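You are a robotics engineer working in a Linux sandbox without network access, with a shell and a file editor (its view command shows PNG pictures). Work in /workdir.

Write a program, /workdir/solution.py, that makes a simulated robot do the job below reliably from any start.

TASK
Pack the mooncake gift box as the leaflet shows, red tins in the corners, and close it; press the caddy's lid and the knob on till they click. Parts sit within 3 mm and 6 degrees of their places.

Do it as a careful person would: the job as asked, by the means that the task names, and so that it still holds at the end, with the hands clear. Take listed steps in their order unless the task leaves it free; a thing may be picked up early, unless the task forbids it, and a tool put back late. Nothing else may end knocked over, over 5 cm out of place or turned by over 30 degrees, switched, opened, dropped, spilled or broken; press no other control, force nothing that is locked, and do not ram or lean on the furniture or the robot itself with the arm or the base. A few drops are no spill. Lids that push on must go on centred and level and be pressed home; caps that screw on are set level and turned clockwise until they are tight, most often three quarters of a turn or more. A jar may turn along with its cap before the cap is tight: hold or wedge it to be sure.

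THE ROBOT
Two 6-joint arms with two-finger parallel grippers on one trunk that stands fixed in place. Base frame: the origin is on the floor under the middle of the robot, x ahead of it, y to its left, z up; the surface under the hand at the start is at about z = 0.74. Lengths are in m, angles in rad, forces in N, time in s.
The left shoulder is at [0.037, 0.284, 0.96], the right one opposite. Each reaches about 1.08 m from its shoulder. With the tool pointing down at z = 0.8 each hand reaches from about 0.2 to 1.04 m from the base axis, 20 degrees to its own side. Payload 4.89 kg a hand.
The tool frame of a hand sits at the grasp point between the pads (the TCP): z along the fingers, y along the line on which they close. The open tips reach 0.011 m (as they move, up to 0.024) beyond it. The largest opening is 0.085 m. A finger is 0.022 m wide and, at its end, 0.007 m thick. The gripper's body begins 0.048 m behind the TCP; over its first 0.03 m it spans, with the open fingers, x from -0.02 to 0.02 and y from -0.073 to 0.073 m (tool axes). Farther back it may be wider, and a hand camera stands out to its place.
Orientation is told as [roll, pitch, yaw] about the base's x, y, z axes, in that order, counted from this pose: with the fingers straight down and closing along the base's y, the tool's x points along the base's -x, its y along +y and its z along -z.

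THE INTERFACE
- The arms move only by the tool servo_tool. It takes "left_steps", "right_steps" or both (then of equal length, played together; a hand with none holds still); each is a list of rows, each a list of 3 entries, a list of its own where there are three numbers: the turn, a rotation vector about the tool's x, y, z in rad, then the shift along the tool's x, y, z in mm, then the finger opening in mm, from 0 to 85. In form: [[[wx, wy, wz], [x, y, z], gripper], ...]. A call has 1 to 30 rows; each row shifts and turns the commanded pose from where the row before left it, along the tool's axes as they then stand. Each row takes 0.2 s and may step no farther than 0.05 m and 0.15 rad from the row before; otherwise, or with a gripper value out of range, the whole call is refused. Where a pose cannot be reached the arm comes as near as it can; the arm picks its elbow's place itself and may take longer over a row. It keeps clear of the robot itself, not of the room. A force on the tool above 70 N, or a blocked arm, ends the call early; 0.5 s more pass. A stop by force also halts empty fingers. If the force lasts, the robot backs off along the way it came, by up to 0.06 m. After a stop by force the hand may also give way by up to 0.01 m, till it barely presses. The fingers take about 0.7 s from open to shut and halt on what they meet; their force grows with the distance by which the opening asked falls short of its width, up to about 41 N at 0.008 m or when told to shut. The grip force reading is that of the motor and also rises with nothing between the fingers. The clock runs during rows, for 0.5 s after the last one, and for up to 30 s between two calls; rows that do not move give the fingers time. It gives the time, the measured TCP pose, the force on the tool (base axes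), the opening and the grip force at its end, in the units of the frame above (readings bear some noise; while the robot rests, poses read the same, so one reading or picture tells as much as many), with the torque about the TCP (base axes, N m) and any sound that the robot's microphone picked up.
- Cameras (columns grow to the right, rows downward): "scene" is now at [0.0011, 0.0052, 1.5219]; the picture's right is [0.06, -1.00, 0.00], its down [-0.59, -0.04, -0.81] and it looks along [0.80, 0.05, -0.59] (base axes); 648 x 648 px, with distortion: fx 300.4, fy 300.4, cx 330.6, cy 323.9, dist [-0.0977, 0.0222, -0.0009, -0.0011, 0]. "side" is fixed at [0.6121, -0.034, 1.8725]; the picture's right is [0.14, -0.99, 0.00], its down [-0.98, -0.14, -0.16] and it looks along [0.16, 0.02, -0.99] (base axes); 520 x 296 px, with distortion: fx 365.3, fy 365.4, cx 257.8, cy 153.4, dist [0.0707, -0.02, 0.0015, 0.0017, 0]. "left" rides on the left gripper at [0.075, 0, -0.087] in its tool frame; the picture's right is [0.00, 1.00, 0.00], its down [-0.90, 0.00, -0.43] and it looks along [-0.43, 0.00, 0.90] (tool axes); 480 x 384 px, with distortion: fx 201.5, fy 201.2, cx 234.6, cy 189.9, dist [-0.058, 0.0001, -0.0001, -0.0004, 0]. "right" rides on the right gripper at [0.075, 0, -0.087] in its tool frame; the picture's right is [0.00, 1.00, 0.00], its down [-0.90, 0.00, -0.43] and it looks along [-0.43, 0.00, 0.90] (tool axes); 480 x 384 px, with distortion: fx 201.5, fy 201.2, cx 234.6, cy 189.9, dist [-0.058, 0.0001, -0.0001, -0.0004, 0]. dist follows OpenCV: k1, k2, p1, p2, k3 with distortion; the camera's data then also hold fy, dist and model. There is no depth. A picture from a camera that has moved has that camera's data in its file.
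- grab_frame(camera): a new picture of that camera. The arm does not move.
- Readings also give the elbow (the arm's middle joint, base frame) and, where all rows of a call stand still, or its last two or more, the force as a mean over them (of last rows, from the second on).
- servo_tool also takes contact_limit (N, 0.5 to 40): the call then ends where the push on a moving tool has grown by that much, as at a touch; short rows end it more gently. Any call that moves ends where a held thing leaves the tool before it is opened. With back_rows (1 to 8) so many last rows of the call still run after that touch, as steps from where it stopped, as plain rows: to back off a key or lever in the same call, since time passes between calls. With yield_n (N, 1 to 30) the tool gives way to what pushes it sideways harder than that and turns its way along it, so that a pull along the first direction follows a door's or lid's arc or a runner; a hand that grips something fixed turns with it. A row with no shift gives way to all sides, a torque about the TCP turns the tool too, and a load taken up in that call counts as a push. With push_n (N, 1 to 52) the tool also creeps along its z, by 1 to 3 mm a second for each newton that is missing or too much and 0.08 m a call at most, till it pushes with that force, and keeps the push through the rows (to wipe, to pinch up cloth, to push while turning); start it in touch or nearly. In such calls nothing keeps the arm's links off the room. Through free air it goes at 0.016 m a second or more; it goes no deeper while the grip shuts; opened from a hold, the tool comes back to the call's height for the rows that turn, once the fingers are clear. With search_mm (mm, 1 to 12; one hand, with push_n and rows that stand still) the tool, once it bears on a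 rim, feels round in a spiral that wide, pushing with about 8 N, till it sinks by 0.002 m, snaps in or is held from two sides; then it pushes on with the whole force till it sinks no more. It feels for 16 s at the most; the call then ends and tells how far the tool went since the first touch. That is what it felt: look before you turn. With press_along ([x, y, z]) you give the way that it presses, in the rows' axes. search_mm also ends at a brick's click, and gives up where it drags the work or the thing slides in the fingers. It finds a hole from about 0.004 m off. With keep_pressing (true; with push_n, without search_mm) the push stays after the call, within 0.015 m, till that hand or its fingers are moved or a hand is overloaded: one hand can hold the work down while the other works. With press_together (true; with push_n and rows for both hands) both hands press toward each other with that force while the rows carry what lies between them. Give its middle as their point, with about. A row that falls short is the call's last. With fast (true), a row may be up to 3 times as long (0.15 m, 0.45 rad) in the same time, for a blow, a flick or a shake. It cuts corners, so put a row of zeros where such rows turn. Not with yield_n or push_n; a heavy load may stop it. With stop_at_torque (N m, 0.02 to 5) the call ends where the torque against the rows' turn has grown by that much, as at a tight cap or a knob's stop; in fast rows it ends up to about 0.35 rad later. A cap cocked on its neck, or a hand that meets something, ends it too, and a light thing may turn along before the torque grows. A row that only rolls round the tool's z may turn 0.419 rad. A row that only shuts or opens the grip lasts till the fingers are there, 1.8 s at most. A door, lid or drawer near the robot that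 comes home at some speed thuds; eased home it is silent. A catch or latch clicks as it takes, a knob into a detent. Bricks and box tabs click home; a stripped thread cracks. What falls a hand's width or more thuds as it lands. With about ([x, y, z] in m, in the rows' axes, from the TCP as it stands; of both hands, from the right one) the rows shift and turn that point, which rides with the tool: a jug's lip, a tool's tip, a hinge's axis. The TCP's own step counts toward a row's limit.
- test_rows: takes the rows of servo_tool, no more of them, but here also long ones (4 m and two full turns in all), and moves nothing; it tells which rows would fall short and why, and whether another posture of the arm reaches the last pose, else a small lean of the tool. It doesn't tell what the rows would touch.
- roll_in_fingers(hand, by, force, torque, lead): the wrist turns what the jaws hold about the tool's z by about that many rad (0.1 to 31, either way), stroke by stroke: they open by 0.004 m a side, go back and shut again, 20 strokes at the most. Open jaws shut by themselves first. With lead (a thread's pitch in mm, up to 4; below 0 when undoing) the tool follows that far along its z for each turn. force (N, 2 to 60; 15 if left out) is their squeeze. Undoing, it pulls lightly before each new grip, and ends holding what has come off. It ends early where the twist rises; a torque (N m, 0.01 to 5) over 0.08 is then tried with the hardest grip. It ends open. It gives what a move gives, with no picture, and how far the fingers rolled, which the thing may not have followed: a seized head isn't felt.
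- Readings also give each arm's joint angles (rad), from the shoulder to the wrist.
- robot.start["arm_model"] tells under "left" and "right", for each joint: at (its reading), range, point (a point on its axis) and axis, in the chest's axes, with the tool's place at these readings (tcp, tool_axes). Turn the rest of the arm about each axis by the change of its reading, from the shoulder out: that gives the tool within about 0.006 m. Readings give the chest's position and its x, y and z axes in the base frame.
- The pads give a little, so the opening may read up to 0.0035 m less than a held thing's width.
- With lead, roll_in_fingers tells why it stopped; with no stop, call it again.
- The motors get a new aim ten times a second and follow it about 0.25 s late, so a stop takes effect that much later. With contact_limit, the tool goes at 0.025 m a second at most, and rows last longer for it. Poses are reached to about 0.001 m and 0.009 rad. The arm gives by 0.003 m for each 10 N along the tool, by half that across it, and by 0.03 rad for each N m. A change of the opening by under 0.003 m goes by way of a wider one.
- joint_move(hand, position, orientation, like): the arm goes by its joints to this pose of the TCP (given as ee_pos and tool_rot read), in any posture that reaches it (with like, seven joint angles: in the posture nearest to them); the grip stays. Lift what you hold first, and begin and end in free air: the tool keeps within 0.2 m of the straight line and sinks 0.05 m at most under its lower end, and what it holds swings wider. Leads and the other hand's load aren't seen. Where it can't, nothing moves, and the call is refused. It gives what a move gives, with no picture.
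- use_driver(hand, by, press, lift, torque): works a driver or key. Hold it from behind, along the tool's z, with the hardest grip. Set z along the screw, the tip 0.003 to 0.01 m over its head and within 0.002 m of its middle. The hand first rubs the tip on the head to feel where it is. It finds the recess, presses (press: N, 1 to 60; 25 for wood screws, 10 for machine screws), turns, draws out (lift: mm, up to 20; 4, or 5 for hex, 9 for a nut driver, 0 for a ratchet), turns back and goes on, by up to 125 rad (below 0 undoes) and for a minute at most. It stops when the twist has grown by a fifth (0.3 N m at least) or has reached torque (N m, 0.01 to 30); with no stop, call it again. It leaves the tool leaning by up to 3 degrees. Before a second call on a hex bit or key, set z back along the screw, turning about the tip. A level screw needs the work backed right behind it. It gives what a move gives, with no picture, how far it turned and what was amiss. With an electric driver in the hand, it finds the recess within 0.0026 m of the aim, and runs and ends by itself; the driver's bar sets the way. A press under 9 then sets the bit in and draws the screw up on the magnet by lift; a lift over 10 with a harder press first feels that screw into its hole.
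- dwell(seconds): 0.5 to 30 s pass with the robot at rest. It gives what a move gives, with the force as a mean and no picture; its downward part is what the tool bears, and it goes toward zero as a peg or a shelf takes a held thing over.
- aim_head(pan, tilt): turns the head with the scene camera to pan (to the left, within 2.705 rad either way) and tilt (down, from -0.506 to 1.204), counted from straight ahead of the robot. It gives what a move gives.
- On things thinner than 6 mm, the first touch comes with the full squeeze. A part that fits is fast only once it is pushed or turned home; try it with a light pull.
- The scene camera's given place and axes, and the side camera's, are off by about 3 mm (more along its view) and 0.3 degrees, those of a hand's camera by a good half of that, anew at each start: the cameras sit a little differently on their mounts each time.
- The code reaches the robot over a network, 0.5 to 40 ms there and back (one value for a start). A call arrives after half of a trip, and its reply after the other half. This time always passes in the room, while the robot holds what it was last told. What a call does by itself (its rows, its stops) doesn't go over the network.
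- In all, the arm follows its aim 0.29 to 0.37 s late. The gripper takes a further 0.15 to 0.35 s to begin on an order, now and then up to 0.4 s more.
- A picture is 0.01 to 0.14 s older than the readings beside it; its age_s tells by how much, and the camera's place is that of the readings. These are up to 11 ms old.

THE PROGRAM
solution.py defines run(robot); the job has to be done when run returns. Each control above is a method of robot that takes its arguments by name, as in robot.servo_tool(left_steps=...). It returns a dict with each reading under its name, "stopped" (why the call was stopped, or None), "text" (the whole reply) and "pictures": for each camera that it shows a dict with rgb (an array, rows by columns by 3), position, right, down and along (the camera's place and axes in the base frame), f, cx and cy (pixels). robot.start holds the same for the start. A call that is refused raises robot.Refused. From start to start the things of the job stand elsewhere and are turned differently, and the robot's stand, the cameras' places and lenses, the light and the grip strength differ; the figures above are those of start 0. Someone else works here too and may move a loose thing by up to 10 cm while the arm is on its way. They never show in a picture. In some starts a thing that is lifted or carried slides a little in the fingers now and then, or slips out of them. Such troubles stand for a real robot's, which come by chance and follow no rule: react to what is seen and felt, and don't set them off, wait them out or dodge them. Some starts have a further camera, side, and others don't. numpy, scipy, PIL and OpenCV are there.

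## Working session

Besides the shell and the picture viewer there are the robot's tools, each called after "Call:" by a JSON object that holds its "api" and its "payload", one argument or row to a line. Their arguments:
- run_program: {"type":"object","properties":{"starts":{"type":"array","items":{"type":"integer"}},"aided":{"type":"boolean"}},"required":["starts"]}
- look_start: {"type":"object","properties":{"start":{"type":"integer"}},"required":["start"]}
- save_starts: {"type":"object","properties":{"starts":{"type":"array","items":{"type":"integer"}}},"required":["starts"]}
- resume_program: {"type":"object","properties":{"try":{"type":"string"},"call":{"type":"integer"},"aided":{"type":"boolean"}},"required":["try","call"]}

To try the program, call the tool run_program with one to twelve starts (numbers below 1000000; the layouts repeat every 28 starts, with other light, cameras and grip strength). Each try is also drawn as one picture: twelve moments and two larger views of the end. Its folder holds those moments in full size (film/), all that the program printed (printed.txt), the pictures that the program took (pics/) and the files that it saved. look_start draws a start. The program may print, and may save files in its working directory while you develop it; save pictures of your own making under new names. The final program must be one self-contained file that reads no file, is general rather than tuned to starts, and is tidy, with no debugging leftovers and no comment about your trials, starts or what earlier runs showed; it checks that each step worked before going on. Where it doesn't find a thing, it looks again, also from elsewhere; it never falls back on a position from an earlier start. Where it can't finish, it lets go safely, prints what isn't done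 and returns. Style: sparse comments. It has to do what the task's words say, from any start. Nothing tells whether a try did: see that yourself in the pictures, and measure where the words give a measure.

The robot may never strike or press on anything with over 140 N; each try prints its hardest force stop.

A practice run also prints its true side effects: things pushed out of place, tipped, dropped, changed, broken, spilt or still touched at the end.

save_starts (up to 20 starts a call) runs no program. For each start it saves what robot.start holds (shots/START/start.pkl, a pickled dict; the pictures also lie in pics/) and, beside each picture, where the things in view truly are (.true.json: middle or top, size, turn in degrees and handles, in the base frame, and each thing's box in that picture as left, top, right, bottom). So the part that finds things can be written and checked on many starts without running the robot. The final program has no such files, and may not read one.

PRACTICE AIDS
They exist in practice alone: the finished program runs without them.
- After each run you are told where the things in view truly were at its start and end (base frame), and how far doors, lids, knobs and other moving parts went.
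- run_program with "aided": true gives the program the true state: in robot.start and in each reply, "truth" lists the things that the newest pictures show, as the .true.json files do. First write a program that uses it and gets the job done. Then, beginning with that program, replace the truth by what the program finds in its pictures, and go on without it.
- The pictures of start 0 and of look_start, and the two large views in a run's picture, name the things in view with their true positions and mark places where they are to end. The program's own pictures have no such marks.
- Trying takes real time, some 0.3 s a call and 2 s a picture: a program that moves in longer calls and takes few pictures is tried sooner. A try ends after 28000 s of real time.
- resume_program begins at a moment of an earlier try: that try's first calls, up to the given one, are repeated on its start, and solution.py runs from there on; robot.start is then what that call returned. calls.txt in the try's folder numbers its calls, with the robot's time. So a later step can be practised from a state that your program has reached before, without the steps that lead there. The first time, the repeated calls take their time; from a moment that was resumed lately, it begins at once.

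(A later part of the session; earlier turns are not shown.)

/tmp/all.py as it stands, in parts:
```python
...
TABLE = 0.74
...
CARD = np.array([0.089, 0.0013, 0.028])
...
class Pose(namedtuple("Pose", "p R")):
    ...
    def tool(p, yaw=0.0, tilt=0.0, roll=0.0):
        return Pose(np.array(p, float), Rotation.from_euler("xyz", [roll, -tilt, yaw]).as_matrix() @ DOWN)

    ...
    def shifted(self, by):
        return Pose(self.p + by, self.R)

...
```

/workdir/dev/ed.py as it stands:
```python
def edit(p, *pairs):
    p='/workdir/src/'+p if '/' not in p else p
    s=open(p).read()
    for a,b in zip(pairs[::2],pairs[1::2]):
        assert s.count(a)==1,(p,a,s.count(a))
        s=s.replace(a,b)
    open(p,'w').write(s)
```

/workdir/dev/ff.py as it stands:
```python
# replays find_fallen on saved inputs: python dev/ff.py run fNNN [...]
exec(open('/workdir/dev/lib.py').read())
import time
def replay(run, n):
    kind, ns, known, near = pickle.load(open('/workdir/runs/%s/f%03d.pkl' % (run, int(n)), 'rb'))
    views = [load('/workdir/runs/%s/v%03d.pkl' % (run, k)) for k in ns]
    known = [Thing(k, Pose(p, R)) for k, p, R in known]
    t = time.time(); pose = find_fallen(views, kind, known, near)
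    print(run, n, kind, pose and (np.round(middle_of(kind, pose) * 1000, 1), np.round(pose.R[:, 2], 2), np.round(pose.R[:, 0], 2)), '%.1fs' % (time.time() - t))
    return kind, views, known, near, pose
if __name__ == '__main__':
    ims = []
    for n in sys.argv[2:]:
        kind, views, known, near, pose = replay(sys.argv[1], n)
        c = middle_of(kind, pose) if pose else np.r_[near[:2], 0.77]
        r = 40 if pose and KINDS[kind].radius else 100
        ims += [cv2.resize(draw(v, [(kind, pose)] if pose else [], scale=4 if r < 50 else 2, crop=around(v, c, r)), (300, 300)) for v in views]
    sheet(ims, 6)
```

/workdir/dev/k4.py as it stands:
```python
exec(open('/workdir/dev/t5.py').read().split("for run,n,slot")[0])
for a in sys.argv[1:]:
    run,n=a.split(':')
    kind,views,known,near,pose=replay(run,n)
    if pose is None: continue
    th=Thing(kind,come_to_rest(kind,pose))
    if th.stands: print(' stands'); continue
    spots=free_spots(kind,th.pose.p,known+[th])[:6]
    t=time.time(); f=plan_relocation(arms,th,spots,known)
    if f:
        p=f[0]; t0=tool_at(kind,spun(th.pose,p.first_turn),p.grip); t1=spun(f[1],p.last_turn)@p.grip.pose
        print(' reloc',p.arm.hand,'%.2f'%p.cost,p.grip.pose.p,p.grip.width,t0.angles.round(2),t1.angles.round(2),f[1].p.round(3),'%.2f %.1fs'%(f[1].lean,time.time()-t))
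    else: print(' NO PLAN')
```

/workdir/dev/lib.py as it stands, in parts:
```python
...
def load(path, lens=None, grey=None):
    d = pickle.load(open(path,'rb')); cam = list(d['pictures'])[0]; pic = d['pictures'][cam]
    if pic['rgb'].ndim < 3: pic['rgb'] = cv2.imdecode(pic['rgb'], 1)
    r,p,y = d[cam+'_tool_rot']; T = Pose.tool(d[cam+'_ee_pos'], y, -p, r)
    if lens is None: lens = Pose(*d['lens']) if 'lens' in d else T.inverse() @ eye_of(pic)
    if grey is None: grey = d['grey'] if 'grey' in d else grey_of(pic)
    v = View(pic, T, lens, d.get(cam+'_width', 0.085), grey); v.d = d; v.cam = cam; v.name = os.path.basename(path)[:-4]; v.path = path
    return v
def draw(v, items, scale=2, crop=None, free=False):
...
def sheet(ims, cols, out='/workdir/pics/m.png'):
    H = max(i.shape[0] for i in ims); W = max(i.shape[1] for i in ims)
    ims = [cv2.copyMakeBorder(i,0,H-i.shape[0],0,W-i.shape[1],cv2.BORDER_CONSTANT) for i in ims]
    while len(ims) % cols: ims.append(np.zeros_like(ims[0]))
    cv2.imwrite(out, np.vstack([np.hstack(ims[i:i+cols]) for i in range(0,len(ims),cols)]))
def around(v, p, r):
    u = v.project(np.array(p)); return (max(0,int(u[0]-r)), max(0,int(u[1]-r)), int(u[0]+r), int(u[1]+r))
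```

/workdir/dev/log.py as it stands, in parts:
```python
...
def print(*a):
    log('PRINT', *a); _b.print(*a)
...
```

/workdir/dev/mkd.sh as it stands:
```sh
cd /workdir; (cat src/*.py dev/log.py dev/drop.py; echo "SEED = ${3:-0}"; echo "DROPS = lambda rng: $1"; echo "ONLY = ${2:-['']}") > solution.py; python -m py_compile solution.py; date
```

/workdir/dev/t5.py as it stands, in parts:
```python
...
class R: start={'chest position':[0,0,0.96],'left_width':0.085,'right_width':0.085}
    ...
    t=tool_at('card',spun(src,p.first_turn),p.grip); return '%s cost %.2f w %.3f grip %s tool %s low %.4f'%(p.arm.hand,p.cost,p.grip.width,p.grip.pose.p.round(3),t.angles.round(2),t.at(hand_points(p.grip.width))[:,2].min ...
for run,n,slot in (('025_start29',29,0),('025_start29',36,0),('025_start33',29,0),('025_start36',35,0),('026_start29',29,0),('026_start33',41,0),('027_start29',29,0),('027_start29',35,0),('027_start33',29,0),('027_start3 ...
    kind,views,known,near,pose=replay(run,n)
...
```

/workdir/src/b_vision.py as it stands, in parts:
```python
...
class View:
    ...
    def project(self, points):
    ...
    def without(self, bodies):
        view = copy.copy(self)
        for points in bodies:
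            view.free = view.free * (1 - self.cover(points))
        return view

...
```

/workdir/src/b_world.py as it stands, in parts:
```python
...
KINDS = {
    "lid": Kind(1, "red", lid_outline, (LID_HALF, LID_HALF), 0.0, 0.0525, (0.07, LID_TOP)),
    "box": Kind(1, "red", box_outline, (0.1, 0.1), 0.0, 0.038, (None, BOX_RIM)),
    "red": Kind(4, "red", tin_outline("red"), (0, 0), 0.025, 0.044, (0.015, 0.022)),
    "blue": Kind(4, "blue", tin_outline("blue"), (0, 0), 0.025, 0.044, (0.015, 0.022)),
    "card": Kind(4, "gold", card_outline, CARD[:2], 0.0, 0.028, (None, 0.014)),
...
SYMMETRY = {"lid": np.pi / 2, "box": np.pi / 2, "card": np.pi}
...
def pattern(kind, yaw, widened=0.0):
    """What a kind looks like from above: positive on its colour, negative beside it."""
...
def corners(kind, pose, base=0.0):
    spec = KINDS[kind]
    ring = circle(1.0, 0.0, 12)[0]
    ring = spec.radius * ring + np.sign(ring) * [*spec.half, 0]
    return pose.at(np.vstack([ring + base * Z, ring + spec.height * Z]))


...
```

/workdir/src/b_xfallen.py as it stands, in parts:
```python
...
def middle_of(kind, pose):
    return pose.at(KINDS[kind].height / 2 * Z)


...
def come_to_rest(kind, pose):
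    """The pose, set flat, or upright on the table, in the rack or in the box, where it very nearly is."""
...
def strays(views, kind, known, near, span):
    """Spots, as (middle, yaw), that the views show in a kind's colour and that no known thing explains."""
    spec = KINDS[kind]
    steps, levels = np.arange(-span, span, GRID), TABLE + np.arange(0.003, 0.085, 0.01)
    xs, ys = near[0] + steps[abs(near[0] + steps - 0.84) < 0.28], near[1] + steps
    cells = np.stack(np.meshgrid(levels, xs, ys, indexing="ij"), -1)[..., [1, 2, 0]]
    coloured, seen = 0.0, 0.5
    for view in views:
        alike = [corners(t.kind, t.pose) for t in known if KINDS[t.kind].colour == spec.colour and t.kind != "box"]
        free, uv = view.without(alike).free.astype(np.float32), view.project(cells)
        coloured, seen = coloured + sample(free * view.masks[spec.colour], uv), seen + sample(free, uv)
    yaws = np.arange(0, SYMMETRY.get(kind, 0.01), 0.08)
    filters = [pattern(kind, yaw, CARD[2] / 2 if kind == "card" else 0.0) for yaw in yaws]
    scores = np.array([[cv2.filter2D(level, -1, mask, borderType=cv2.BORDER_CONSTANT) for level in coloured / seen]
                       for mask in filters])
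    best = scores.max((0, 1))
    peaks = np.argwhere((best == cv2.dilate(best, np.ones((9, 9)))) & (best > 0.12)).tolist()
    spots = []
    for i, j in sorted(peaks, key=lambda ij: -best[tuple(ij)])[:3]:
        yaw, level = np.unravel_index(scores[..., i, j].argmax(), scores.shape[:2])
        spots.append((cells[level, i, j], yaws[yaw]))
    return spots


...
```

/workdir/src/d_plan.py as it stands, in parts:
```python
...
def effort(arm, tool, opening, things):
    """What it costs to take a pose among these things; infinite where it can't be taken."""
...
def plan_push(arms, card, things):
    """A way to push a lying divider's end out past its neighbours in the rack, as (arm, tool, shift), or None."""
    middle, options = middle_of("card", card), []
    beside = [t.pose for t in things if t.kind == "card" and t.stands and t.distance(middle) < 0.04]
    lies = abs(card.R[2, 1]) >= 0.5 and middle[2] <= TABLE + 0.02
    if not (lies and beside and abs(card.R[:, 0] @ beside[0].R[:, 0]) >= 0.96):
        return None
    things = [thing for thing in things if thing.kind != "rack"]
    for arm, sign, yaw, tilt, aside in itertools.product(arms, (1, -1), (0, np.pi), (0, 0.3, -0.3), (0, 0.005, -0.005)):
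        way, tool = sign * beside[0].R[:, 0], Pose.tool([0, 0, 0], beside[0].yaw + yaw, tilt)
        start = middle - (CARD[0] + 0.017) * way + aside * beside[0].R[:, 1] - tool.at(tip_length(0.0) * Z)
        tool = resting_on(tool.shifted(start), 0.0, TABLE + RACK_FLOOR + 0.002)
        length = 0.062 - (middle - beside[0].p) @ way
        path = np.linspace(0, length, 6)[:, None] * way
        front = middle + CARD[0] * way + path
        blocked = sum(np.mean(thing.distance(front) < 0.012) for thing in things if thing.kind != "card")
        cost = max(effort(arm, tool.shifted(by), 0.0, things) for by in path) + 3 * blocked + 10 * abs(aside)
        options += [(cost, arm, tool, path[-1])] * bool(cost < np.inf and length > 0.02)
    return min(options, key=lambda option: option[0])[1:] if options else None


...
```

```bash
cd /workdir; python dev/sum.py 037_start198 037_start200 | cut -c1-170; grep -n "" runs/037_start198/log.txt | sed -n '/DROP/,$p' | grep -v "see v\|inhand" | cut -c1-150 | head -50
```

```text
== 037_start198
 #0 
    0.0 PLAN {'divider 2': [0.36], 'divider 3': [0.8]}
 #4 insert_divider ['divider 2'] | card left tilt 0.0 
    183.9 DROP card [764.5, -61.9, 816.3]
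    186.0 PRINT Setback: the divider slipped out of the fingers.
    213.9 FALLEN v034 card near [764.5, -62.0, 816.3] ('at', [707.9, -131.4, 751.2], 'axis', [0.92, 0.08, 0.39])
    248.2 FALLEN v040 card near [707.9, -131.4, 751.2] ('at', [708.0, -131.3, 751.4], 'axis', [0.91, 0.08, 0.4])
 #5 insert_divider ['divider 2']
    248.2 DO hand_over
    284.1 PRINT Setback: the fingers missed the divider.
    308.7 FALLEN v047 card near [695.2, -132.4, 745.8] ('at', [707.2, -131.1, 751.4], 'axis', [0.91, 0.08, 0.4])
 #6 insert_divider ['divider 2']
    308.7 DO push_out
    343.4 PRINT Setback: the divider had to be brought within reach first.
    369.6 FALLEN v053 card near [700.3, -238.3, 746.4] ('at', [712.0, -175.5, 751.7], 'axis', [0.91, 0.04, 0.42])
 #7 insert_divider ['divider 2']
    369.6 DO push_out
    403.1 PRINT Setback: the divider had to be brought within reach first.
    429.3 FALLEN v059 card near [703.9, -235.6, 745.9] ('at', [714.3, -189.5, 752.1], 'axis', [1.0, -0.0, 0.02])
 #8 insert_divider ['divider 2']
    429.3 DO hand_over
    464.9 PRINT Setback: the fingers missed the divider.
    487.8 FALLEN v066 card near [700.3, -189.5, 752.1] ('at', [713.6, -189.3, 752.1], 'axis', [1.0, -0.0, 0.05])
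 #9 insert_divider ['divider 2']
    487.8 DO push_out
    510.5 PRINT Setback: the divider had to be brought within reach first.
    532.5 FALLEN v072 card near [702.9, -234.5, 752.0] ('at', [713.5, -192.8, 752.3], 'axis', [0.99, 0.0, 0.12])
 #10 insert_divider ['divider 2']
    532.5 DO push_out
    563.3 PRINT Setback: the divider had to be brought within reach first.
    567.8 PRINT Not done: divider 2, divider 3, divider 4.
   final []
== 037_start200
 #0 
    0.0 PLAN {'divider 4': [0.95], 'divider 1': [0.45]}
 #3 insert_divider ['divider 1'] | card right tilt 0.1 
    131.3 DROP card [810.1, -158.3, 817.5]
    133.1 PRINT Setback: the divider slipped out of the fingers.
    153.5 FALLEN v029 card near [810.1, -158.3, 817.6] ('at', [782.7, -207.3, 763.8], 'axis', [0.85, -0.38, -0.37])
 #4 insert_divider ['divider 1']
    153.5 DO hand_over
    188.6 inhand v031 card d [1.5, -0.7, 2.4] rot [5.6, -32.4, -13.0] sup 1.00 seen 0.15 w 26.6
    220.2 DO level_divider
 #6 insert_divider ['divider 3']
    309.0 DO shift_box
 #7 insert_divider ['divider 4'] | card right tilt 0.0 
    369.0 see v045 card [755.7, -266.2] d [-4.7, -0.0] dyaw 4.7
    385.9 DROP card [878.3, -35.7, 816.7]
    388.1 PRINT Setback: the divider slipped out of the fingers.
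    409.4 FALLEN v052 card near [878.3, -35.7, 816.7] None
    444.7 survey to v060
 #8 insert_divider ['divider 4']
    444.7 DO relocate
    458.3 see v062 card [850.5, -211.6] d [0.0, 0.0] dyaw 0.0 LOST
    458.3 GONE v062 card [850.5, -211.6]
    458.3 PRINT Setback: the divider has moved.
    481.6 FALLEN v068 card near [850.5, -211.6, 745.0] None
    516.3 survey to v076
 #9 insert_divider ['divider 4'] | card right tilt 0.0 
    529.0 see v078 card [837.6, -207.9] d [0.0, 0.0] dyaw 0.0 LOST
    529.0 GONE v078 card [837.6, -207.9]
    529.0 PRINT Setback: the divider has moved.
    551.5 FALLEN v084 card near [837.6, -207.9, 745.0] None
    587.0 survey to v092
 #10 insert_divider ['divider 4'] | card right tilt 0.0 
    598.7 see v094 card [836.8, -236.6] d [0.0, 0.0] dyaw 0.0 LOST
    598.7 GONE v094 card [836.8, -236.6]
    598.7 PRINT Setback: the divider has moved.
    621.3 FALLEN v100 card near [836.8, -236.6, 745.0] None
    656.8 survey to v108
 #11 insert_divider ['divider 4'] | card right tilt 0.0 
    668.0 see v110 card [838.3, -210.2] d [0.0, 0.0] dyaw 0.0 LOST
    668.0 GONE v110 card [838.3, -210.2]
    668.0 PRINT Setback: the divider has moved.
    690.5 FALLEN v116 card near [838.3, -210.2, 745.0] None
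    724.3 survey to v124
 #12 insert_divider ['divider 4'] | card right tilt 0.4 
    736.8 see v126 card [850.1, -209.9] d [0.0, 0.0] dyaw 0.0 LOST
    736.8 GONE v126 card [850.1, -209.9]
    736.8 PRINT Setback: the divider has moved.
    760.3 FALLEN v132 card near [850.1, -209.9, 745.0] None
    795.0 survey to v140
 #13 insert_divider ['divider 4']
    795.0 DO relocate
    808.2 see v142 card [850.4, -208.6] d [0.0, 0.0] dyaw 0.0 LOST
    808.2 GONE v142 card [850.4, -208.6]
    808.2 PRINT Setback: the divider has moved.
    812.7 PRINT Not done: divider 4.
   final []
26: 183.9   DROP card [764.5, -61.9, 816.3]
27: 186.0 PRINT Setback: the divider slipped out of the fingers.
28: 213.9   FALLEN v034 card near [764.5, -62.0, 816.3] ('at', [707.9, -131.4, 751.2], 'axis', [0.92, 0.08, 0.39])
29: 248.2   FALLEN v040 card near [707.9, -131.4, 751.2] ('at', [708.0, -131.3, 751.4], 'axis', [0.91, 0.08, 0.4])
30: 248.2 STEP insert_divider ['divider 2']
31: 248.2   DO hand_over
32: 248.2  pick card right tilt 0.0 cost 0.85 grip [-76.0, -14.9, 20.4] 25.7
34: 275.8    feel 4 asked -77.2 went [0.5, -0.3, -73.2] True F [-0.4, 0.1, 1.6] T [0.04, -0.02, 0.0]
35: 280.3    grip 17.7 -> 19.9 5.4
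36: 282.6    grip 35.7 -> 35.2 0.0
37: 284.1 PRINT Setback: the fingers missed the divider.
38: 308.7   FALLEN v047 card near [695.2, -132.4, 745.8] ('at', [707.2, -131.1, 751.4], 'axis', [0.91, 0.08, 0.4])
39: 308.7 STEP insert_divider ['divider 2']
40: 308.7   DO push_out
41: 335.0    feel 4 asked -72.9 went [-0.6, 0.7, -74.7] False F [1.4, -0.3, -0.6] T [-0.03, -0.02, 0.0]
42: 341.6    feel 12 asked -0.0 went [6.2, -105.6, 0.3] False F [-0.6, 1.8, 2.3] T [0.02, 0.03, 0.0]
43: 343.4 PRINT Setback: the divider had to be brought within reach first.
44: 369.6   FALLEN v053 card near [700.3, -238.3, 746.4] ('at', [712.0, -175.5, 751.7], 'axis', [0.91, 0.04, 0.42])
45: 369.6 STEP insert_divider ['divider 2']
46: 369.6   DO push_out
47: 395.0    feel 4 asked -73.6 went [0.1, 0.0, -74.3] False F [-0.3, -1.1, -0.5] T [0.0, -0.01, 0.01]
48: 401.3    feel 12 asked -0.0 went [4.3, -59.7, 0.5] False F [0.4, 2.4, 1.9] T [0.02, 0.0, 0.01]
49: 403.1 PRINT Setback: the divider had to be brought within reach first.
50: 429.3   FALLEN v059 card near [703.9, -235.6, 745.9] ('at', [714.3, -189.5, 752.1], 'axis', [1.0, -0.0, 0.02])
51: 429.3 STEP insert_divider ['divider 2']
52: 429.3   DO hand_over
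53: 429.3  pick card right tilt 0.0 cost 1.48 grip [79.5, -23.8, 14.0] 28.0
55: 452.1    feel 4 asked -76.8 went [-0.9, -2.0, -76.5] False F [-0.4, -0.1, -1.0] T [0.0, -0.04, 0.02]
56: 462.2    grip 20.0 -> 30.1 31.8
57: 463.5    grip 38.0 -> 38.1 0.0
58: 464.9 PRINT Setback: the fingers missed the divider.
59: 487.8   FALLEN v066 card near [700.3, -189.5, 752.1] ('at', [713.6, -189.3, 752.1], 'axis', [1.0, -0.0, 0.05])
60: 487.8 STEP insert_divider ['divider 2']
61: 487.8   DO push_out
62: 504.4    feel 4 asked -74.4 went [-0.1, 0.1, -74.7] False F [0.2, 0.9, -0.4] T [0.0, -0.01, 0.01]
63: 508.6    feel 12 asked -0.0 went [3.4, -45.3, 0.1] False F [-0.1, 2.0, 2.8] T [0.02, -0.02, 0.0]
64: 510.5 PRINT Setback: the divider had to be brought within reach first.
65: 532.5   FALLEN v072 card near [702.9, -234.5, 752.0] ('at', [713.5, -192.8, 752.3], 'axis', [0.99, 0.0, 0.12])
66: 532.5 STEP insert_divider ['divider 2']
67: 532.5   DO push_out
68: 556.0    feel 4 asked -72.2 went [-0.1, -3.0, -72.9] False F [0.6, 0.0, 0.3] T [0.0, 0.01, -0.03]
69: 561.4    feel 12 asked -0.0 went [3.0, -42.3, 0.5] False F [0.4, 0.8, 0.7] T [0.0, 0.02, -0.01]
70: 563.3 PRINT Setback: the divider had to be brought within reach first.
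71: 567.8 PRINT Not done: divider 2, divider 3, divider 4.
```

```bash
cd /workdir; cat > dev/u1.py <<'E'
exec(open('/workdir/dev/t5.py').read().split("for run,n,slot")[0])
kind, views, known, near, pose = replay('037_start200', 52)
print([(m.round(3), round(y,2)) for m,y in strays(views, kind, known, near, 0.24)])
c=np.array([0.834,-0.12,0.79])
ims=[cv2.resize(draw(v, [], scale=3, crop=around(v,c,110)),(300,300)) for v in views]
kind, views, known, near, pose = replay('037_start198', 72)
c=middle_of('card',pose)
ims+=[cv2.resize(draw(v, [('card',pose)], scale=3, crop=around(v,c,110)),(300,300)) for v in views]
d=plan_push(arms,come_to_rest('card',pose),known); print(d[0].hand,d[1].p,d[1].angles,d[2])
for n in (47,53,66):
    kind, views, known, near, pose = replay('037_start198', n)
    d=plan_push(arms,come_to_rest('card',pose),known); print(d[0].hand,d[1].p,d[1].angles,d[2])
sheet(ims,6)
E
python dev/u1.py
```

```text
037_start200 52 card None 3.3s
[(array([0.89 , 0.186, 0.793]), np.float64(0.0)), (array([0.938, 0.186, 0.793]), np.float64(0.0)), (array([0.905, 0.186, 0.793]), np.float64(0.0))]
037_start198 72 card (array([ 713.5, -192.8,  752.3]), array([0.99, 0.  , 0.12]), array([ 0.01,  0.99, -0.1 ])) 8.9s
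left [ 0.7013 -0.0874  0.7709] [-1.5029  0.      0.    ] [ 0.0029 -0.0429 -0.    ]
037_start198 47 card (array([ 707.2, -131.1,  751.4]), array([0.91, 0.08, 0.4 ]), array([-0.06,  1.  , -0.06])) 8.9s
left [ 0.695  -0.0257  0.7709] [-1.5029  0.      0.    ] [ 0.0071 -0.1048 -0.    ]
037_start198 53 card (array([ 712. , -175.5,  751.7]), array([0.91, 0.04, 0.42]), array([-0.01,  1.  , -0.06])) 9.3s
left [ 0.6998 -0.0701  0.7709] [-1.5029  0.      0.    ] [ 0.0041 -0.0602 -0.    ]
037_start198 66 card (array([ 713.6, -189.3,  752.1]), array([ 1.  , -0.  ,  0.05]), array([ 0.01,  0.99, -0.11])) 8.1s
left [ 0.7015 -0.0839  0.7709] [-1.5029  0.      0.    ] [ 0.0032 -0.0464 -0.    ]
```

View /workdir/pics/m.png

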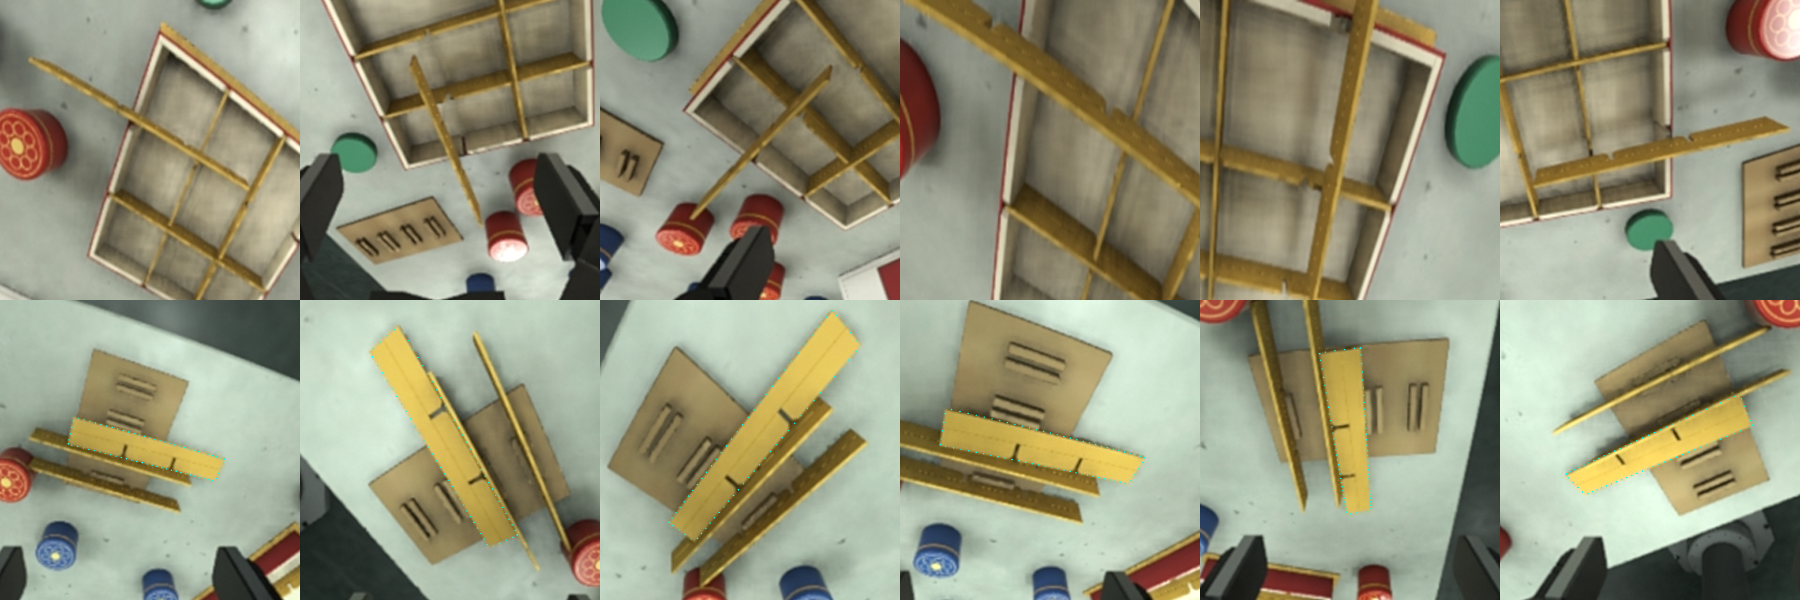

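```bash
cd /workdir; cat > /tmp/e.py <<'E'
exec(open('/workdir/dev/ed.py').read())
edit('b_xfallen.py', '''        alike = [corners(t.kind, t.pose) for t in known if KINDS[t.kind].colour == spec.colour and t.kind != "box"]
        free, uv = view.without(alike).free.astype(np.float32), view.project(cells)
''', '''        alike = [corners(t.kind, t.pose) for t in known if KINDS[t.kind].colour == spec.colour and t.kind != "box"]
        free, uv = view.without(alike).free.astype(np.float32), view.project(cells)
''',
'''    yaws = np.arange(0, SYMMETRY.get(kind, 0.01), 0.08)
    filters = [pattern(kind, yaw, CARD[2] / 2 if kind == "card" else 0.0) for yaw in yaws]
    scores = np.array([[cv2.filter2D(level, -1, mask, borderType=cv2.BORDER_CONSTANT) for level in coloured / seen]
                       for mask in filters])
    best = scores.max((0, 1))
    peaks = np.argwhere((best == cv2.dilate(best, np.ones((9, 9)))) & (best > 0.12)).tolist()
    spots = []
    for i, j in sorted(peaks, key=lambda ij: -best[tuple(ij)])[:3]:
        yaw, level = np.unravel_index(scores[..., i, j].argmax(), scores.shape[:2])
        spots.append((cells[level, i, j], yaws[yaw]))
    return spots
''', '''    yaws, spots = np.arange(0, SYMMETRY.get(kind, 0.01), 0.08), []
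    for widened in (CARD[2] / 2, 0.0) if kind == "card" else (0.0,):
        filters = [pattern(kind, yaw, widened) for yaw in yaws]
        scores = np.array([[cv2.filter2D(level, -1, mask, borderType=cv2.BORDER_CONSTANT) for level in coloured / seen]
                           for mask in filters])
        best = scores.max((0, 1))
        peaks = np.argwhere((best == cv2.dilate(best, np.ones((9, 9)))) & (best > 0.12)).tolist()
        for i, j in sorted(peaks, key=lambda ij: -best[tuple(ij)])[:3]:
            yaw, level = np.unravel_index(scores[..., i, j].argmax(), scores.shape[:2])
            spots.append((best[i, j], cells[level, i, j], yaws[yaw]))
    return [spot[1:] for spot in sorted(spots, key=lambda spot: -spot[0])]
''')
edit('d_plan.py', '''        length = 0.062 - (middle - beside[0].p) @ way
''', '''        length = 0.068 - (middle - beside[0].p) @ way
        too_low = max(TABLE + 0.009 - middle[2] + CARD[0] * card.R[2, 0] * (card.R[:, 0] @ way), 0)
''', '''        cost = max(effort(arm, tool.shifted(by), 0.0, things) for by in path) + 3 * blocked + 10 * abs(aside)
        options += [(cost, arm, tool, path[-1])] * bool(cost < np.inf and length > 0.02)
''', '''        cost = max(effort(arm, tool.shifted(by), 0.0, things) for by in path)
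        cost += 3 * blocked + 10 * abs(aside) + 500 * too_low
        options += [(cost, arm, tool, path[-1])] * bool(cost < np.inf and length > 0.012)
''')
E
python /tmp/e.py; sed -i 's/^sheet.*//' dev/u1.py; python dev/u1.py;  python dev/k4.py 037_start200:52 036_start200:39;  python - <<'E'
exec(open('/workdir/dev/t5.py').read().split("for run,n,slot")[0])
kind, views, known, near, pose = replay('037_start198', 72)
print([(t.kind,t.pose.p.round(3)) for t in known if t.kind in ('card','rack')])
kind, views, known, near, pose = replay('037_start198', 34)
print([(t.kind,t.pose.p.round(3)) for t in known if t.kind in ('card','rack')])
E
```

```text
037_start200 52 card (array([ 834.4, -120.6,  790.9]), array([-0.  , -0.03, -1.  ]), array([-0.04, -1.  ,  0.03])) 7.3s
[(array([ 0.833, -0.123,  0.793]), np.float64(1.52)), (array([ 0.785, -0.03 ,  0.743]), np.float64(1.44)), (array([ 0.782, -0.051,  0.743]), np.float64(1.44)), (array([0.89 , 0.186, 0.793]), np.float64(0.0)), (array([0.938, 0.186, 0.793]), np.float64(0.0)), (array([0.905, 0.186, 0.793]), np.float64(0.0))]
037_start198 72 card (array([ 713.5, -192.8,  752.3]), array([0.99, 0.  , 0.12]), array([ 0.01,  0.99, -0.1 ])) 13.1s
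right [ 0.7157 -0.2989  0.7709] [1.6387 0.     0.    ] [-0.0059  0.0868  0.    ]
037_start198 47 card (array([ 707.2, -131.1,  751.4]), array([0.91, 0.08, 0.4 ]), array([-0.06,  1.  , -0.06])) 14.2s
left [ 0.7089 -0.2301  0.7731] [-1.5029  0.3     0.    ] [-0.0017  0.0249  0.    ]
037_start198 53 card (array([ 712. , -175.5,  751.8]), array([0.91, 0.04, 0.42]), array([ 0.01, -1.  ,  0.06])) 12.4s
right [ 0.7142 -0.2816  0.7709] [1.6387 0.     0.    ] [-0.0047  0.0694  0.    ]
037_start198 66 card (array([ 713.6, -189.3,  752.1]), array([ 1.  , -0.  ,  0.05]), array([ 0.01,  0.99, -0.11])) 15.0s
right [ 0.7158 -0.2954  0.7709] [1.6387 0.     0.    ] [-0.0057  0.0833  0.    ]
037_start200 52 card (array([ 834.4, -120.6,  790.9]), array([-0.  , -0.03, -1.  ]), array([-0.04, -1.  ,  0.03])) 10.4s
 NO PLAN
036_start200 39 card (array([ 756.6, -228.1,  766.4]), array([-0.18, -0.14, -0.97]), array([ 0.06, -0.99,  0.13])) 9.9s
 NO PLAN
037_start198 72 card (array([ 713.5, -192.8,  752.3]), array([0.99, 0.  , 0.12]), array([ 0.01,  0.99, -0.1 ])) 13.9s
[('card', array([ 0.726, -0.173,  0.745])), ('card', array([ 0.763, -0.17 ,  0.745])), ('rack', array([ 0.707, -0.172,  0.745])), ('card', array([0.873, 0.064, 0.747]))]
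037_start198 34 card (array([ 707.9, -131.4,  751.2]), array([0.92, 0.08, 0.39]), array([-0.06,  1.  , -0.06])) 16.5s
[('card', array([ 0.726, -0.173,  0.745])), ('card', array([ 0.763, -0.17 ,  0.745])), ('rack', array([ 0.707, -0.172,  0.745])), ('card', array([0.873, 0.064, 0.747]))]
```

```bash
cd /workdir; sh dev/mkd.sh "{'divider %d' % k: [rng.uniform(0.1,0.99)] for k in rng.choice([1,2,3,4],3,replace=False)}" "['divider']" 1
```

```text
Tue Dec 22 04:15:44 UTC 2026
```

Call:
{"api": "run_program", "payload": {
  "starts": [252,253,254,256,257,258,259,261,262]
}}

```text
start 252: the program ran to its end; ended at 761 s after 331 calls; force stops 0; side effects: none; picture: runs/038_start252/film.png
truly, at the start (base frame, m): 
truly, at the end (base frame, m): 
Setback: the divider slipped out of the fingers.
Setback: the divider had to be brought within reach first.
Setback: the divider has moved.
Setback: the divider slipped out of the fingers.
Setback: the divider had to be brought within reach first.
The box is packed and closed.

start 253: the program ran to its end; ended at 609 s after 276 calls; force stops 0; side effects: none; picture: runs/038_start253/film.png
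truly, at the start (base frame, m): 
truly, at the end (base frame, m): 
Setback: the divider slipped out of the fingers.
Setback: the divider slipped out of the fingers.
Setback: the divider slipped out of the fingers.
The box is packed and closed.

start 254: the program ran to its end; ended at 687 s after 319 calls; force stops 0; side effects: none; picture: runs/038_start254/film.png
truly, at the start (base frame, m): 
truly, at the end (base frame, m): 
Setback: the divider slipped out of the fingers.
Setback: the divider can't be brought to its place in this grip.
Setback: the divider slipped out of the fingers.
Setback: the divider slipped out of the fingers.
The box is packed and closed.

start 256: the program ran to its end; ended at 606 s after 287 calls; force stops 0; side effects: none; picture: runs/038_start256/film.png
truly, at the start (base frame, m): 
truly, at the end (base frame, m): 
Setback: the divider slipped out of the fingers.
Setback: the divider slipped out of the fingers.
Setback: the divider slipped out of the fingers.
The box is packed and closed.

start 257: the program ran to its end; ended at 734 s after 343 calls; force stops 0; side effects: none; picture: runs/038_start257/film.png
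truly, at the start (base frame, m): 
truly, at the end (base frame, m): 
Setback: the divider slipped out of the fingers.
Setback: the divider slipped out of the fingers.
Setback: the arm was stopped on its way.
Setback: the divider had to be brought within reach first.
Setback: the divider slipped out of the fingers.
Setback: the divider slipped out of the fingers.
The box is packed and closed.

start 258: the program ran to its end; ended at 627 s after 296 calls; force stops 0; side effects: none; picture: runs/038_start258/film.png
truly, at the start (base frame, m): 
truly, at the end (base frame, m): mooncake box base middle [0.851, 0.11, 0.758], turned -87.0 degrees; slotted card divider middle [0.85, 0.139, 0.761], turned 3.0 degrees; slotted card divider middle [0.853, 0.081, 0.761], turned 3.0 degrees; slotted card divider middle [0.88, 0.112, 0.761], turned -88.0 degrees; slotted card divider middle [0.823, 0.108, 0.761], turned -88.0 degrees; lotus mooncake tin middle [0.747, -0.299, 0.762], turned 97.0 degrees; lotus mooncake tin middle [0.881, -0.406, 0.762], turned -78.0 degrees; lotus mooncake tin middle [0.881, -0.066, 0.762], turned 41.0 degrees; lotus mooncake tin middle [0.964, -0.069, 0.762], turned -107.0 degrees; bean mooncake tin middle [0.958, -0.314, 0.762], turned -5.0 degrees; bean mooncake tin middle [0.877, -0.186, 0.762], turned -90.0 degrees; bean mooncake tin middle [0.689, 0.108, 0.762], turned 97.0 degrees; bean mooncake tin middle [1.018, -0.149, 0.762], turned -172.0 degrees; tea caddy middle [0.687, 0.004, 0.76], turned -35.0 degrees; mooncake box lid middle [0.855, 0.454, 0.771], turned 154.0 degrees; tea caddy lid middle [0.678, 0.252, 0.746], turned 62.0 degrees
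Setback: the divider slipped out of the fingers.
Setback: the divider slipped out of the fingers.
Setback: the divider slipped out of the fingers.
The box is packed and closed.

start 259: the program ran to its end; ended at 614 s after 318 calls; force stops 0; side effects: none; picture: runs/038_start259/film.png
truly, at the start (base frame, m): 
truly, at the end (base frame, m): 
Setback: the divider slipped out of the fingers.
Setback: the divider slipped out of the fingers.
Setback: the divider slipped out of the fingers.
The box is packed and closed.

start 261: the program ran to its end; ended at 623 s after 290 calls; force stops 0; side effects: none; picture: runs/038_start261/film.png
truly, at the start (base frame, m): 
truly, at the end (base frame, m): 
Setback: the divider slipped out of the fingers.
Setback: the divider slipped out of the fingers.
Setback: the divider slipped out of the fingers.
The box is packed and closed.

start 262: the program ran to its end; ended at 633 s after 290 calls; force stops 0; side effects: none; picture: runs/038_start262/film.png
truly, at the start (base frame, m): 
truly, at the end (base frame, m): 
Setback: the divider slipped out of the fingers.
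Setback: the divider slipped out of the fingers.
Setback: the divider slipped out of the fingers.
The box is packed and closed.
```

```bash
cd /workdir; python dev/sum.py 038_start257 038_start252 | cut -c1-190; sh dev/mkd.sh "{k: [rng.uniform(0.1,0.99)] for k in ('cap','lid')}" "['caddy','knob','box lid']" 1
```

```text
== 038_start252
 #0 
    0.0 PLAN {'divider 4': [0.38], 'divider 2': [0.16], 'divider 3': [0.9]}
 #4 insert_divider ['divider 2'] | card left tilt 0.0 
    188.0 DROP card [736.2, -115.6, 817.6]
    190.1 PRINT Setback: the divider slipped out of the fingers.
    218.3 FALLEN v034 card near [736.2, -115.6, 817.6] ('at', [716.5, -125.7, 757.7], 'axis', [0.75, 0.32, 0.58])
 #5 insert_divider ['divider 2']
    218.3 DO push_out
    261.0 PRINT Setback: the divider had to be brought within reach first.
    287.6 FALLEN v040 card near [727.6, -242.2, 751.4] ('at', [727.6, -173.3, 751.0], 'axis', [0.95, 0.29, -0.05])
 #6 insert_divider ['divider 2']
    287.6 DO hand_over
    325.3 inhand v042 card d [0.0, 0.0, 0.0] rot [0.0, 0.0, 0.0] sup 0.00 seen 0.00 w 28.1
    355.2 DO level_divider
 #7 insert_divider ['divider 3'] | card left tilt 0.1 
    394.3 see v047 card [753.0, -185.2] d [0.0, 0.0] dyaw 0.0 LOST
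    394.3 GONE v047 card [753.0, -185.2]
    394.3 PRINT Setback: the divider has moved.
    422.3 FALLEN v053 card near [753.0, -185.2, 745.0] ('at', [764.9, -218.7, 759.5], 'axis', [-0.12, -0.04, -0.99])
 #8 insert_divider ['divider 3'] | card left tilt 0.3 
    461.2 DO level_divider
 #9 insert_divider ['divider 4'] | card left tilt 0.4 
    515.1 !! left None ['heard: thud'] at [831.4, -61.2, 854.9] w 0.0109
    516.5 DROP card [832.5, -66.5, 815.8]
    518.8 PRINT Setback: the divider slipped out of the fingers.
    547.6 FALLEN v066 card near [832.5, -66.5, 815.8] ('at', [813.7, -156.3, 754.9], 'axis', [0.0, 0.0, -1.0])
    582.5 FALLEN v072 card near [813.7, -156.3, 754.9] ('at', [813.9, -156.1, 754.5], 'axis', [0.01, -0.0, -1.0])
 #10 insert_divider ['divider 4']
    582.5 DO relocate
    614.8 inhand v074 card d [0.0, 0.0, -0.0] rot [0.0, 0.0, -0.0] sup 0.00 seen 0.00 w 2.4
    631.1 DID put_down [653.3, -40.0, 740.6] lean 0.50
    631.1 PRINT Setback: the divider had to be brought within reach first.
    659.5 FALLEN v080 card near [653.3, -40.0, 740.6] ('at', [660.7, -39.0, 740.9], 'axis', [-0.99, -0.09, 0.05])
 #11 insert_divider ['divider 4']
    659.5 DO hand_over
    725.7 DO level_divider
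    735.5 inhand v084 card d [-0.1, 0.1, 0.0] rot [0.0, -0.0, 0.1] sup 0.76 seen 0.39 w 2.5
    760.9 PRINT The box is packed and closed.
   final []
== 038_start257
 #0 
    0.0 PLAN {'divider 2': [0.63], 'divider 1': [0.1], 'divider 3': [0.86]}
 #3 insert_divider ['divider 1'] | card left tilt 0.0 
    131.6 DROP card [730.9, -77.5, 817.4]
    133.6 PRINT Setback: the divider slipped out of the fingers.
    160.8 FALLEN v029 card near [730.9, -77.5, 817.4] ('at', [704.9, -112.6, 760.4], 'axis', [0.0, 0.01, 1.0])
 #4 insert_divider ['divider 1']
    181.6 DO relocate
    204.1 PRINT Setback: the divider slipped out of the fingers.
    204.8 !! left stopped in row 1 (left hand): the held thing left the tool; the commanded pose is now the measured one [] at [695.8, -32.0, 855.1] w 0.0001
    204.8 PRINT Setback: the arm was stopped on its way.
    231.6 FALLEN v037 card near [706.1, -112.6, 819.6] ('at', [706.4, -111.5, 760.2], 'axis', [0.01, 0.01, 1.0])
 #5 insert_divider ['divider 1']
    253.1 DO relocate
    274.1 inhand v040 card d [0.0, 0.0, 0.0] rot [-0.0, 0.0, 0.0] sup 0.00 seen 0.00 w 2.4
    289.7 DID put_down [653.3, 160.0, 740.6] lean 0.50
    289.7 PRINT Setback: the divider had to be brought within reach first.
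    312.9 FALLEN v046 card near [653.3, 160.0, 740.6] ('at', [660.6, 160.3, 741.0], 'axis', [0.99, 0.1, -0.02])
 #6 insert_divider ['divider 1']
    312.9 DO hand_over
    370.8 DO level_divider
 #7 insert_divider ['divider 2'] | card left tilt 0.0 
    438.3 DROP card [803.3, 47.0, 817.6]
    440.3 PRINT Setback: the divider slipped out of the fingers.
    460.5 FALLEN v060 card near [803.3, 47.0, 817.6] ('at', [786.3, 26.4, 768.0], 'axis', [0.71, 0.7, -0.03])
 #8 insert_divider ['divider 2']
    460.5 DO hand_over
    525.7 inhand v063 card d [-1.8, 0.4, -0.0] rot [0.0, 0.0, 3.9] sup 1.00 seen 0.39 w 2.2
    525.7 DO level_divider
 #9 insert_divider ['divider 3'] | card left tilt 0.0 
    573.5 DROP card [852.7, 93.4, 815.3]
    575.6 PRINT Setback: the divider slipped out of the fingers.
    598.4 FALLEN v073 card near [852.7, 93.4, 815.3] ('at', [830.7, 28.3, 782.7], 'axis', [-1.0, -0.06, -0.0])
 #10 insert_divider ['divider 3']
    598.4 DO hand_over
    660.6 DO level_divider
    669.7 lower left 3.8 off [0.0, 0.4] rot [2.2, -0.1, 2.4]
    672.5 inhand v077 card d [-0.1, 0.0, 0.0] rot [0.0, 0.0, 3.9] sup 0.76 seen 0.39 w 2.3
 #11 insert_divider ['divider 4'] | card left tilt 0.0 
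    734.0 PRINT The box is packed and closed.
   final []
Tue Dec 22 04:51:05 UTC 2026
```

Call:
{"api": "run_program", "payload": {
  "starts": [280,281,282,284,285,286,287,289]
}}

```text
start 280: the program ran to its end; ended at 420 s after 215 calls; force stops 0; side effects: none; picture: runs/039_start280/film.png
truly, at the start (base frame, m): 
truly, at the end (base frame, m): 
Setback: the caddy's lid slipped out of the fingers.
Setback: the box lid slipped out of the fingers.
The box is packed and closed.

start 281: the program ran to its end; ended at 386 s after 185 calls; force stops 0; side effects: none; picture: runs/039_start281/film.png
truly, at the start (base frame, m): 
truly, at the end (base frame, m): 
Setback: the caddy's lid slipped out of the fingers.
Setback: the box lid slipped out of the fingers.
The box is packed and closed.

start 282: the program ran to its end; ended at 324 s after 167 calls; force stops 0; side effects: none; picture: runs/039_start282/film.png
truly, at the start (base frame, m): 
truly, at the end (base frame, m): 
Setback: the caddy's lid slipped out of the fingers.
Setback: the box lid slipped out of the fingers.
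The box is packed and closed.

start 284: the program ran to its end; ended at 854 s after 417 calls; force stops 0; side effects: none; picture: runs/039_start284/film.png
truly, at the start (base frame, m): 
truly, at the end (base frame, m): 
Setback: the box has moved.
Setback: the box has moved.
Setback: the box has moved.
Setback: the box has moved.
Setback: the box has moved.
Setback: the caddy's lid slipped out of the fingers.
Setback: the box lid slipped out of the fingers.
The box is packed and closed.

start 285: the program ran to its end; ended at 303 s after 153 calls; force stops 0; side effects: none; picture: runs/039_start285/film.png
truly, at the start (base frame, m): 
truly, at the end (base frame, m): 
Setback: the fingers missed the caddy's lid.
Setback: the caddy's lid has moved.
Setback: the box lid slipped out of the fingers.
The box is packed and closed.

start 286: the program ran to its end; ended at 375 s after 190 calls; force stops 0; side effects: none; picture: runs/039_start286/film.png
truly, at the start (base frame, m): 
truly, at the end (base frame, m): 
Setback: the caddy's lid slipped out of the fingers.
Setback: the box lid slipped out of the fingers.
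The box is packed and closed.

start 287: the program ran to its end; ended at 383 s after 189 calls; force stops 0; side effects: none; picture: runs/039_start287/film.png
truly, at the start (base frame, m): 
truly, at the end (base frame, m): 
Setback: the caddy's lid slipped out of the fingers.
Setback: the box lid slipped out of the fingers.
The box is packed and closed.

start 289: the program ran to its end; ended at 394 s after 202 calls; force stops 0; side effects: none; picture: runs/039_start289/film.png
truly, at the start (base frame, m): 
truly, at the end (base frame, m): 
Setback: the caddy's lid slipped out of the fingers.
Setback: no room for the fingers at the caddy's lid.
Setback: the box lid slipped out of the fingers.
The box is packed and closed.
```

```bash
cd /workdir; python dev/sum.py 039_start284 | cut -c1-190 | head -50; head -40 runs/039_start284/log.txt | cut -c1-220; cat > dev/u1.py <<'E'
exec(open('/workdir/dev/lib.py').read())
run='039_start284'
ims=[]
for n in list(range(9,15))+list(range(15,21)):
    v=load('/workdir/runs/%s/v%03d.pkl'%(run,n)); ims.append(cv2.resize(draw(v,[],1),(320,256)))
sheet(ims,6)
E
python dev/u1.py
```

```text
== 039_start284
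 #0 
    0.0 PLAN {'cap': [0.36], 'lid': [0.86]}
 #1 calibrate []
    74.0 PRINT Setback: the box has moved.
    102.1 survey to v022
 #2 calibrate []
    132.9 PRINT Setback: the box has moved.
    159.9 survey to v036
 #3 calibrate []
    191.0 PRINT Setback: the box has moved.
    218.8 survey to v050
 #4 calibrate []
    249.1 PRINT Setback: the box has moved.
    276.2 survey to v064
 #5 calibrate []
    306.6 PRINT Setback: the box has moved.
    333.8 survey to v078
 #8 press_on ['cap', 'caddy'] | cap left tilt 0.0 
    404.8 see v091 cap [723.1, -116.4] d [1.2, 4.5] dyaw 0.0
    419.8 DROP cap [692.8, -3.0, 823.0]
    421.8 PRINT Setback: the caddy's lid slipped out of the fingers.
    449.3 FALLEN v098 cap near [692.8, -3.0, 823.0] ('at', [731.6, -2.2, 745.7], 'axis', [-0.06, 0.02, -1.0])
    449.3 DO relocate
    479.2 inhand v100 cap d [-0.2, 0.8, -0.9] rot [0.1, -34.2, -0.1] sup 0.79 seen 0.66 w 48.9
    493.7 DID put_down [680.0, -66.0, 765.0] lean 1.57
    518.0 FALLEN v106 cap near [680.0, -66.0, 765.0] ('at', [678.0, -29.4, 745.9], 'axis', [0.03, -0.06, -1.0])
    518.0 DO relocate
    548.6 inhand v108 cap d [-0.1, 0.2, 11.2] rot [0.3, -85.1, 0.1] sup 0.95 seen 0.55 w 49.7
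    564.0 DID put_down [740.0, 14.0, 765.0] lean 1.57
    591.4 FALLEN v114 cap near [740.0, 14.0, 765.0] ('at', [736.1, 17.2, 763.7], 'axis', [-0.05, 1.0, 0.0])
    591.4 DO relocate
    618.9 inhand v116 cap d [-1.3, -0.0, -5.7] rot [0.5, -145.5, 0.1] sup 0.85 seen 0.62 w 49.1
    632.9 DID put_down [660.0, 20.0, 740.0] lean 0.00
 #11 close_box [] | lid left tilt 0.3 
    717.1 DROP lid [905.6, -50.3, 815.0]
    719.1 PRINT Setback: the box lid slipped out of the fingers.
    746.5 FALLEN v130 lid near [905.6, -50.4, 815.1] ('at', [913.3, 39.8, 792.8], 'axis', [0.09, 0.19, 0.98])
    781.2 FALLEN v136 lid near [913.3, 39.8, 792.8] ('at', [913.3, 39.6, 792.7], 'axis', [0.1, 0.19, 0.98])
    781.2 DO relocate
    818.7 DID put_down [923.9, 201.9, 740.0] lean 0.00
 #12 close_box [] | lid left tilt 0.3 
    854.2 PRINT The box is packed and closed.
   final []
   0.0 PLAN {'cap': [0.36], 'lid': [0.86]}
  25.8 survey to v008 [('lid', 0.92, 0.2), ('box', 0.91, -0.05), ('red', 0.89, -0.23), ('red', 0.84, -0.3), ('red', 0.97, -0.34), ('red', 1.02, -0.53), ('blue', 0.93, -0.49), ('blue', 1.09, -0.38), ('blue', 0.76, -0.44),
  25.8 STEP calibrate []
  74.0 PRINT Setback: the box has moved.
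 102.1 survey to v022 [('lid', 0.92, 0.2), ('red', 0.89, -0.23), ('red', 0.84, -0.3), ('red', 0.97, -0.34), ('red', 1.02, -0.53), ('blue', 0.93, -0.49), ('blue', 1.09, -0.38), ('blue', 0.76, -0.44), ('blue', 0.77, -0.57)
 102.1 STEP calibrate []
 132.9 PRINT Setback: the box has moved.
 159.9 survey to v036 [('lid', 0.92, 0.2), ('red', 0.89, -0.23), ('red', 0.84, -0.3), ('red', 0.97, -0.34), ('red', 1.02, -0.53), ('blue', 0.93, -0.49), ('blue', 1.09, -0.38), ('blue', 0.76, -0.44), ('blue', 0.77, -0.57)
 159.9 STEP calibrate []
 191.0 PRINT Setback: the box has moved.
 218.8 survey to v050 [('lid', 0.92, 0.2), ('red', 0.89, -0.23), ('red', 0.84, -0.3), ('red', 0.97, -0.34), ('red', 1.02, -0.53), ('blue', 0.93, -0.49), ('blue', 1.09, -0.38), ('blue', 0.76, -0.44), ('blue', 0.77, -0.57)
 218.8 STEP calibrate []
 249.1 PRINT Setback: the box has moved.
 276.2 survey to v064 [('lid', 0.92, 0.2), ('red', 0.89, -0.23), ('red', 0.84, -0.3), ('red', 0.97, -0.34), ('red', 1.02, -0.53), ('blue', 0.93, -0.49), ('blue', 1.09, -0.38), ('blue', 0.76, -0.44), ('blue', 0.77, -0.57)
 276.2 STEP calibrate []
 306.6 PRINT Setback: the box has moved.
 333.8 survey to v078 [('lid', 0.92, 0.2), ('red', 0.89, -0.23), ('red', 0.84, -0.3), ('red', 0.97, -0.34), ('red', 1.02, -0.53), ('blue', 0.93, -0.49), ('blue', 1.09, -0.38), ('blue', 0.76, -0.44), ('blue', 0.77, -0.57)
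 333.8 STEP calibrate []
 364.9 STEP calibrate []
 393.7 STEP press_on ['cap', 'caddy']
 393.7  pick cap left tilt 0.0 cost 0.26 grip [0.0, 0.0, 23.1] 49.4
 404.8    see v091 cap [723.1, -116.4] d [1.2, 4.5] dyaw 0.0 
 409.9    feel 4 asked -73.5 went [-1.2, 0.3, -74.1] False F [0.7, 0.1, -0.1] T [-0.03, 0.02, -0.02]
 414.0    grip 41.4 -> 49.4 29.6
 416.9    inhand v092 cap d [0.5, 0.1, -0.2] rot [0.0, 0.0, 0.0] sup 1.00 seen 0.69 w 49.4
 419.8   DROP cap [692.8, -3.0, 823.0]
 421.8 PRINT Setback: the caddy's lid slipped out of the fingers.
 449.3   FALLEN v098 cap near [692.8, -3.0, 823.0] ('at', [731.6, -2.2, 745.7], 'axis', [-0.06, 0.02, -1.0])
 449.3   DO relocate
 449.3  pick cap right tilt -0.8 cost 0.71 grip [7.1, 0.0, -11.0] 49.4
 465.0    see v099 cap [731.9, -2.3] d [0.0, 0.0] dyaw 0.0 
 470.0    feel 4 asked -73.6 went [-3.3, 2.3, -72.8] False F [0.2, 0.0, -0.4] T [-0.01, 0.01, 0.04]
 476.3    grip 41.4 -> 48.9 24.4
 479.2    inhand v100 cap d [-0.2, 0.8, -0.9] rot [0.1, -34.2, -0.1] sup 0.79 seen 0.66 w 48.9
 490.8    feel 4 asked -58.0 went [0.1, 0.4, -49.6] True F [0.3, -0.2, -0.4] T [-0.02, 0.02, 0.02]
 490.8    lower left 0.3 off [0.2, -0.1] rot [-0.4, -1.2, -4.0]
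 492.2    grip 56.4 -> 57.2 0.0
 493.7   DID put_down [680.0, -66.0, 765.0] lean 1.57
 518.0   FALLEN v106 cap near [680.0, -66.0, 765.0] ('at', [678.0, -29.4, 745.9], 'axis', [0.03, -0.06, -1.0])
 518.0   DO relocate
```

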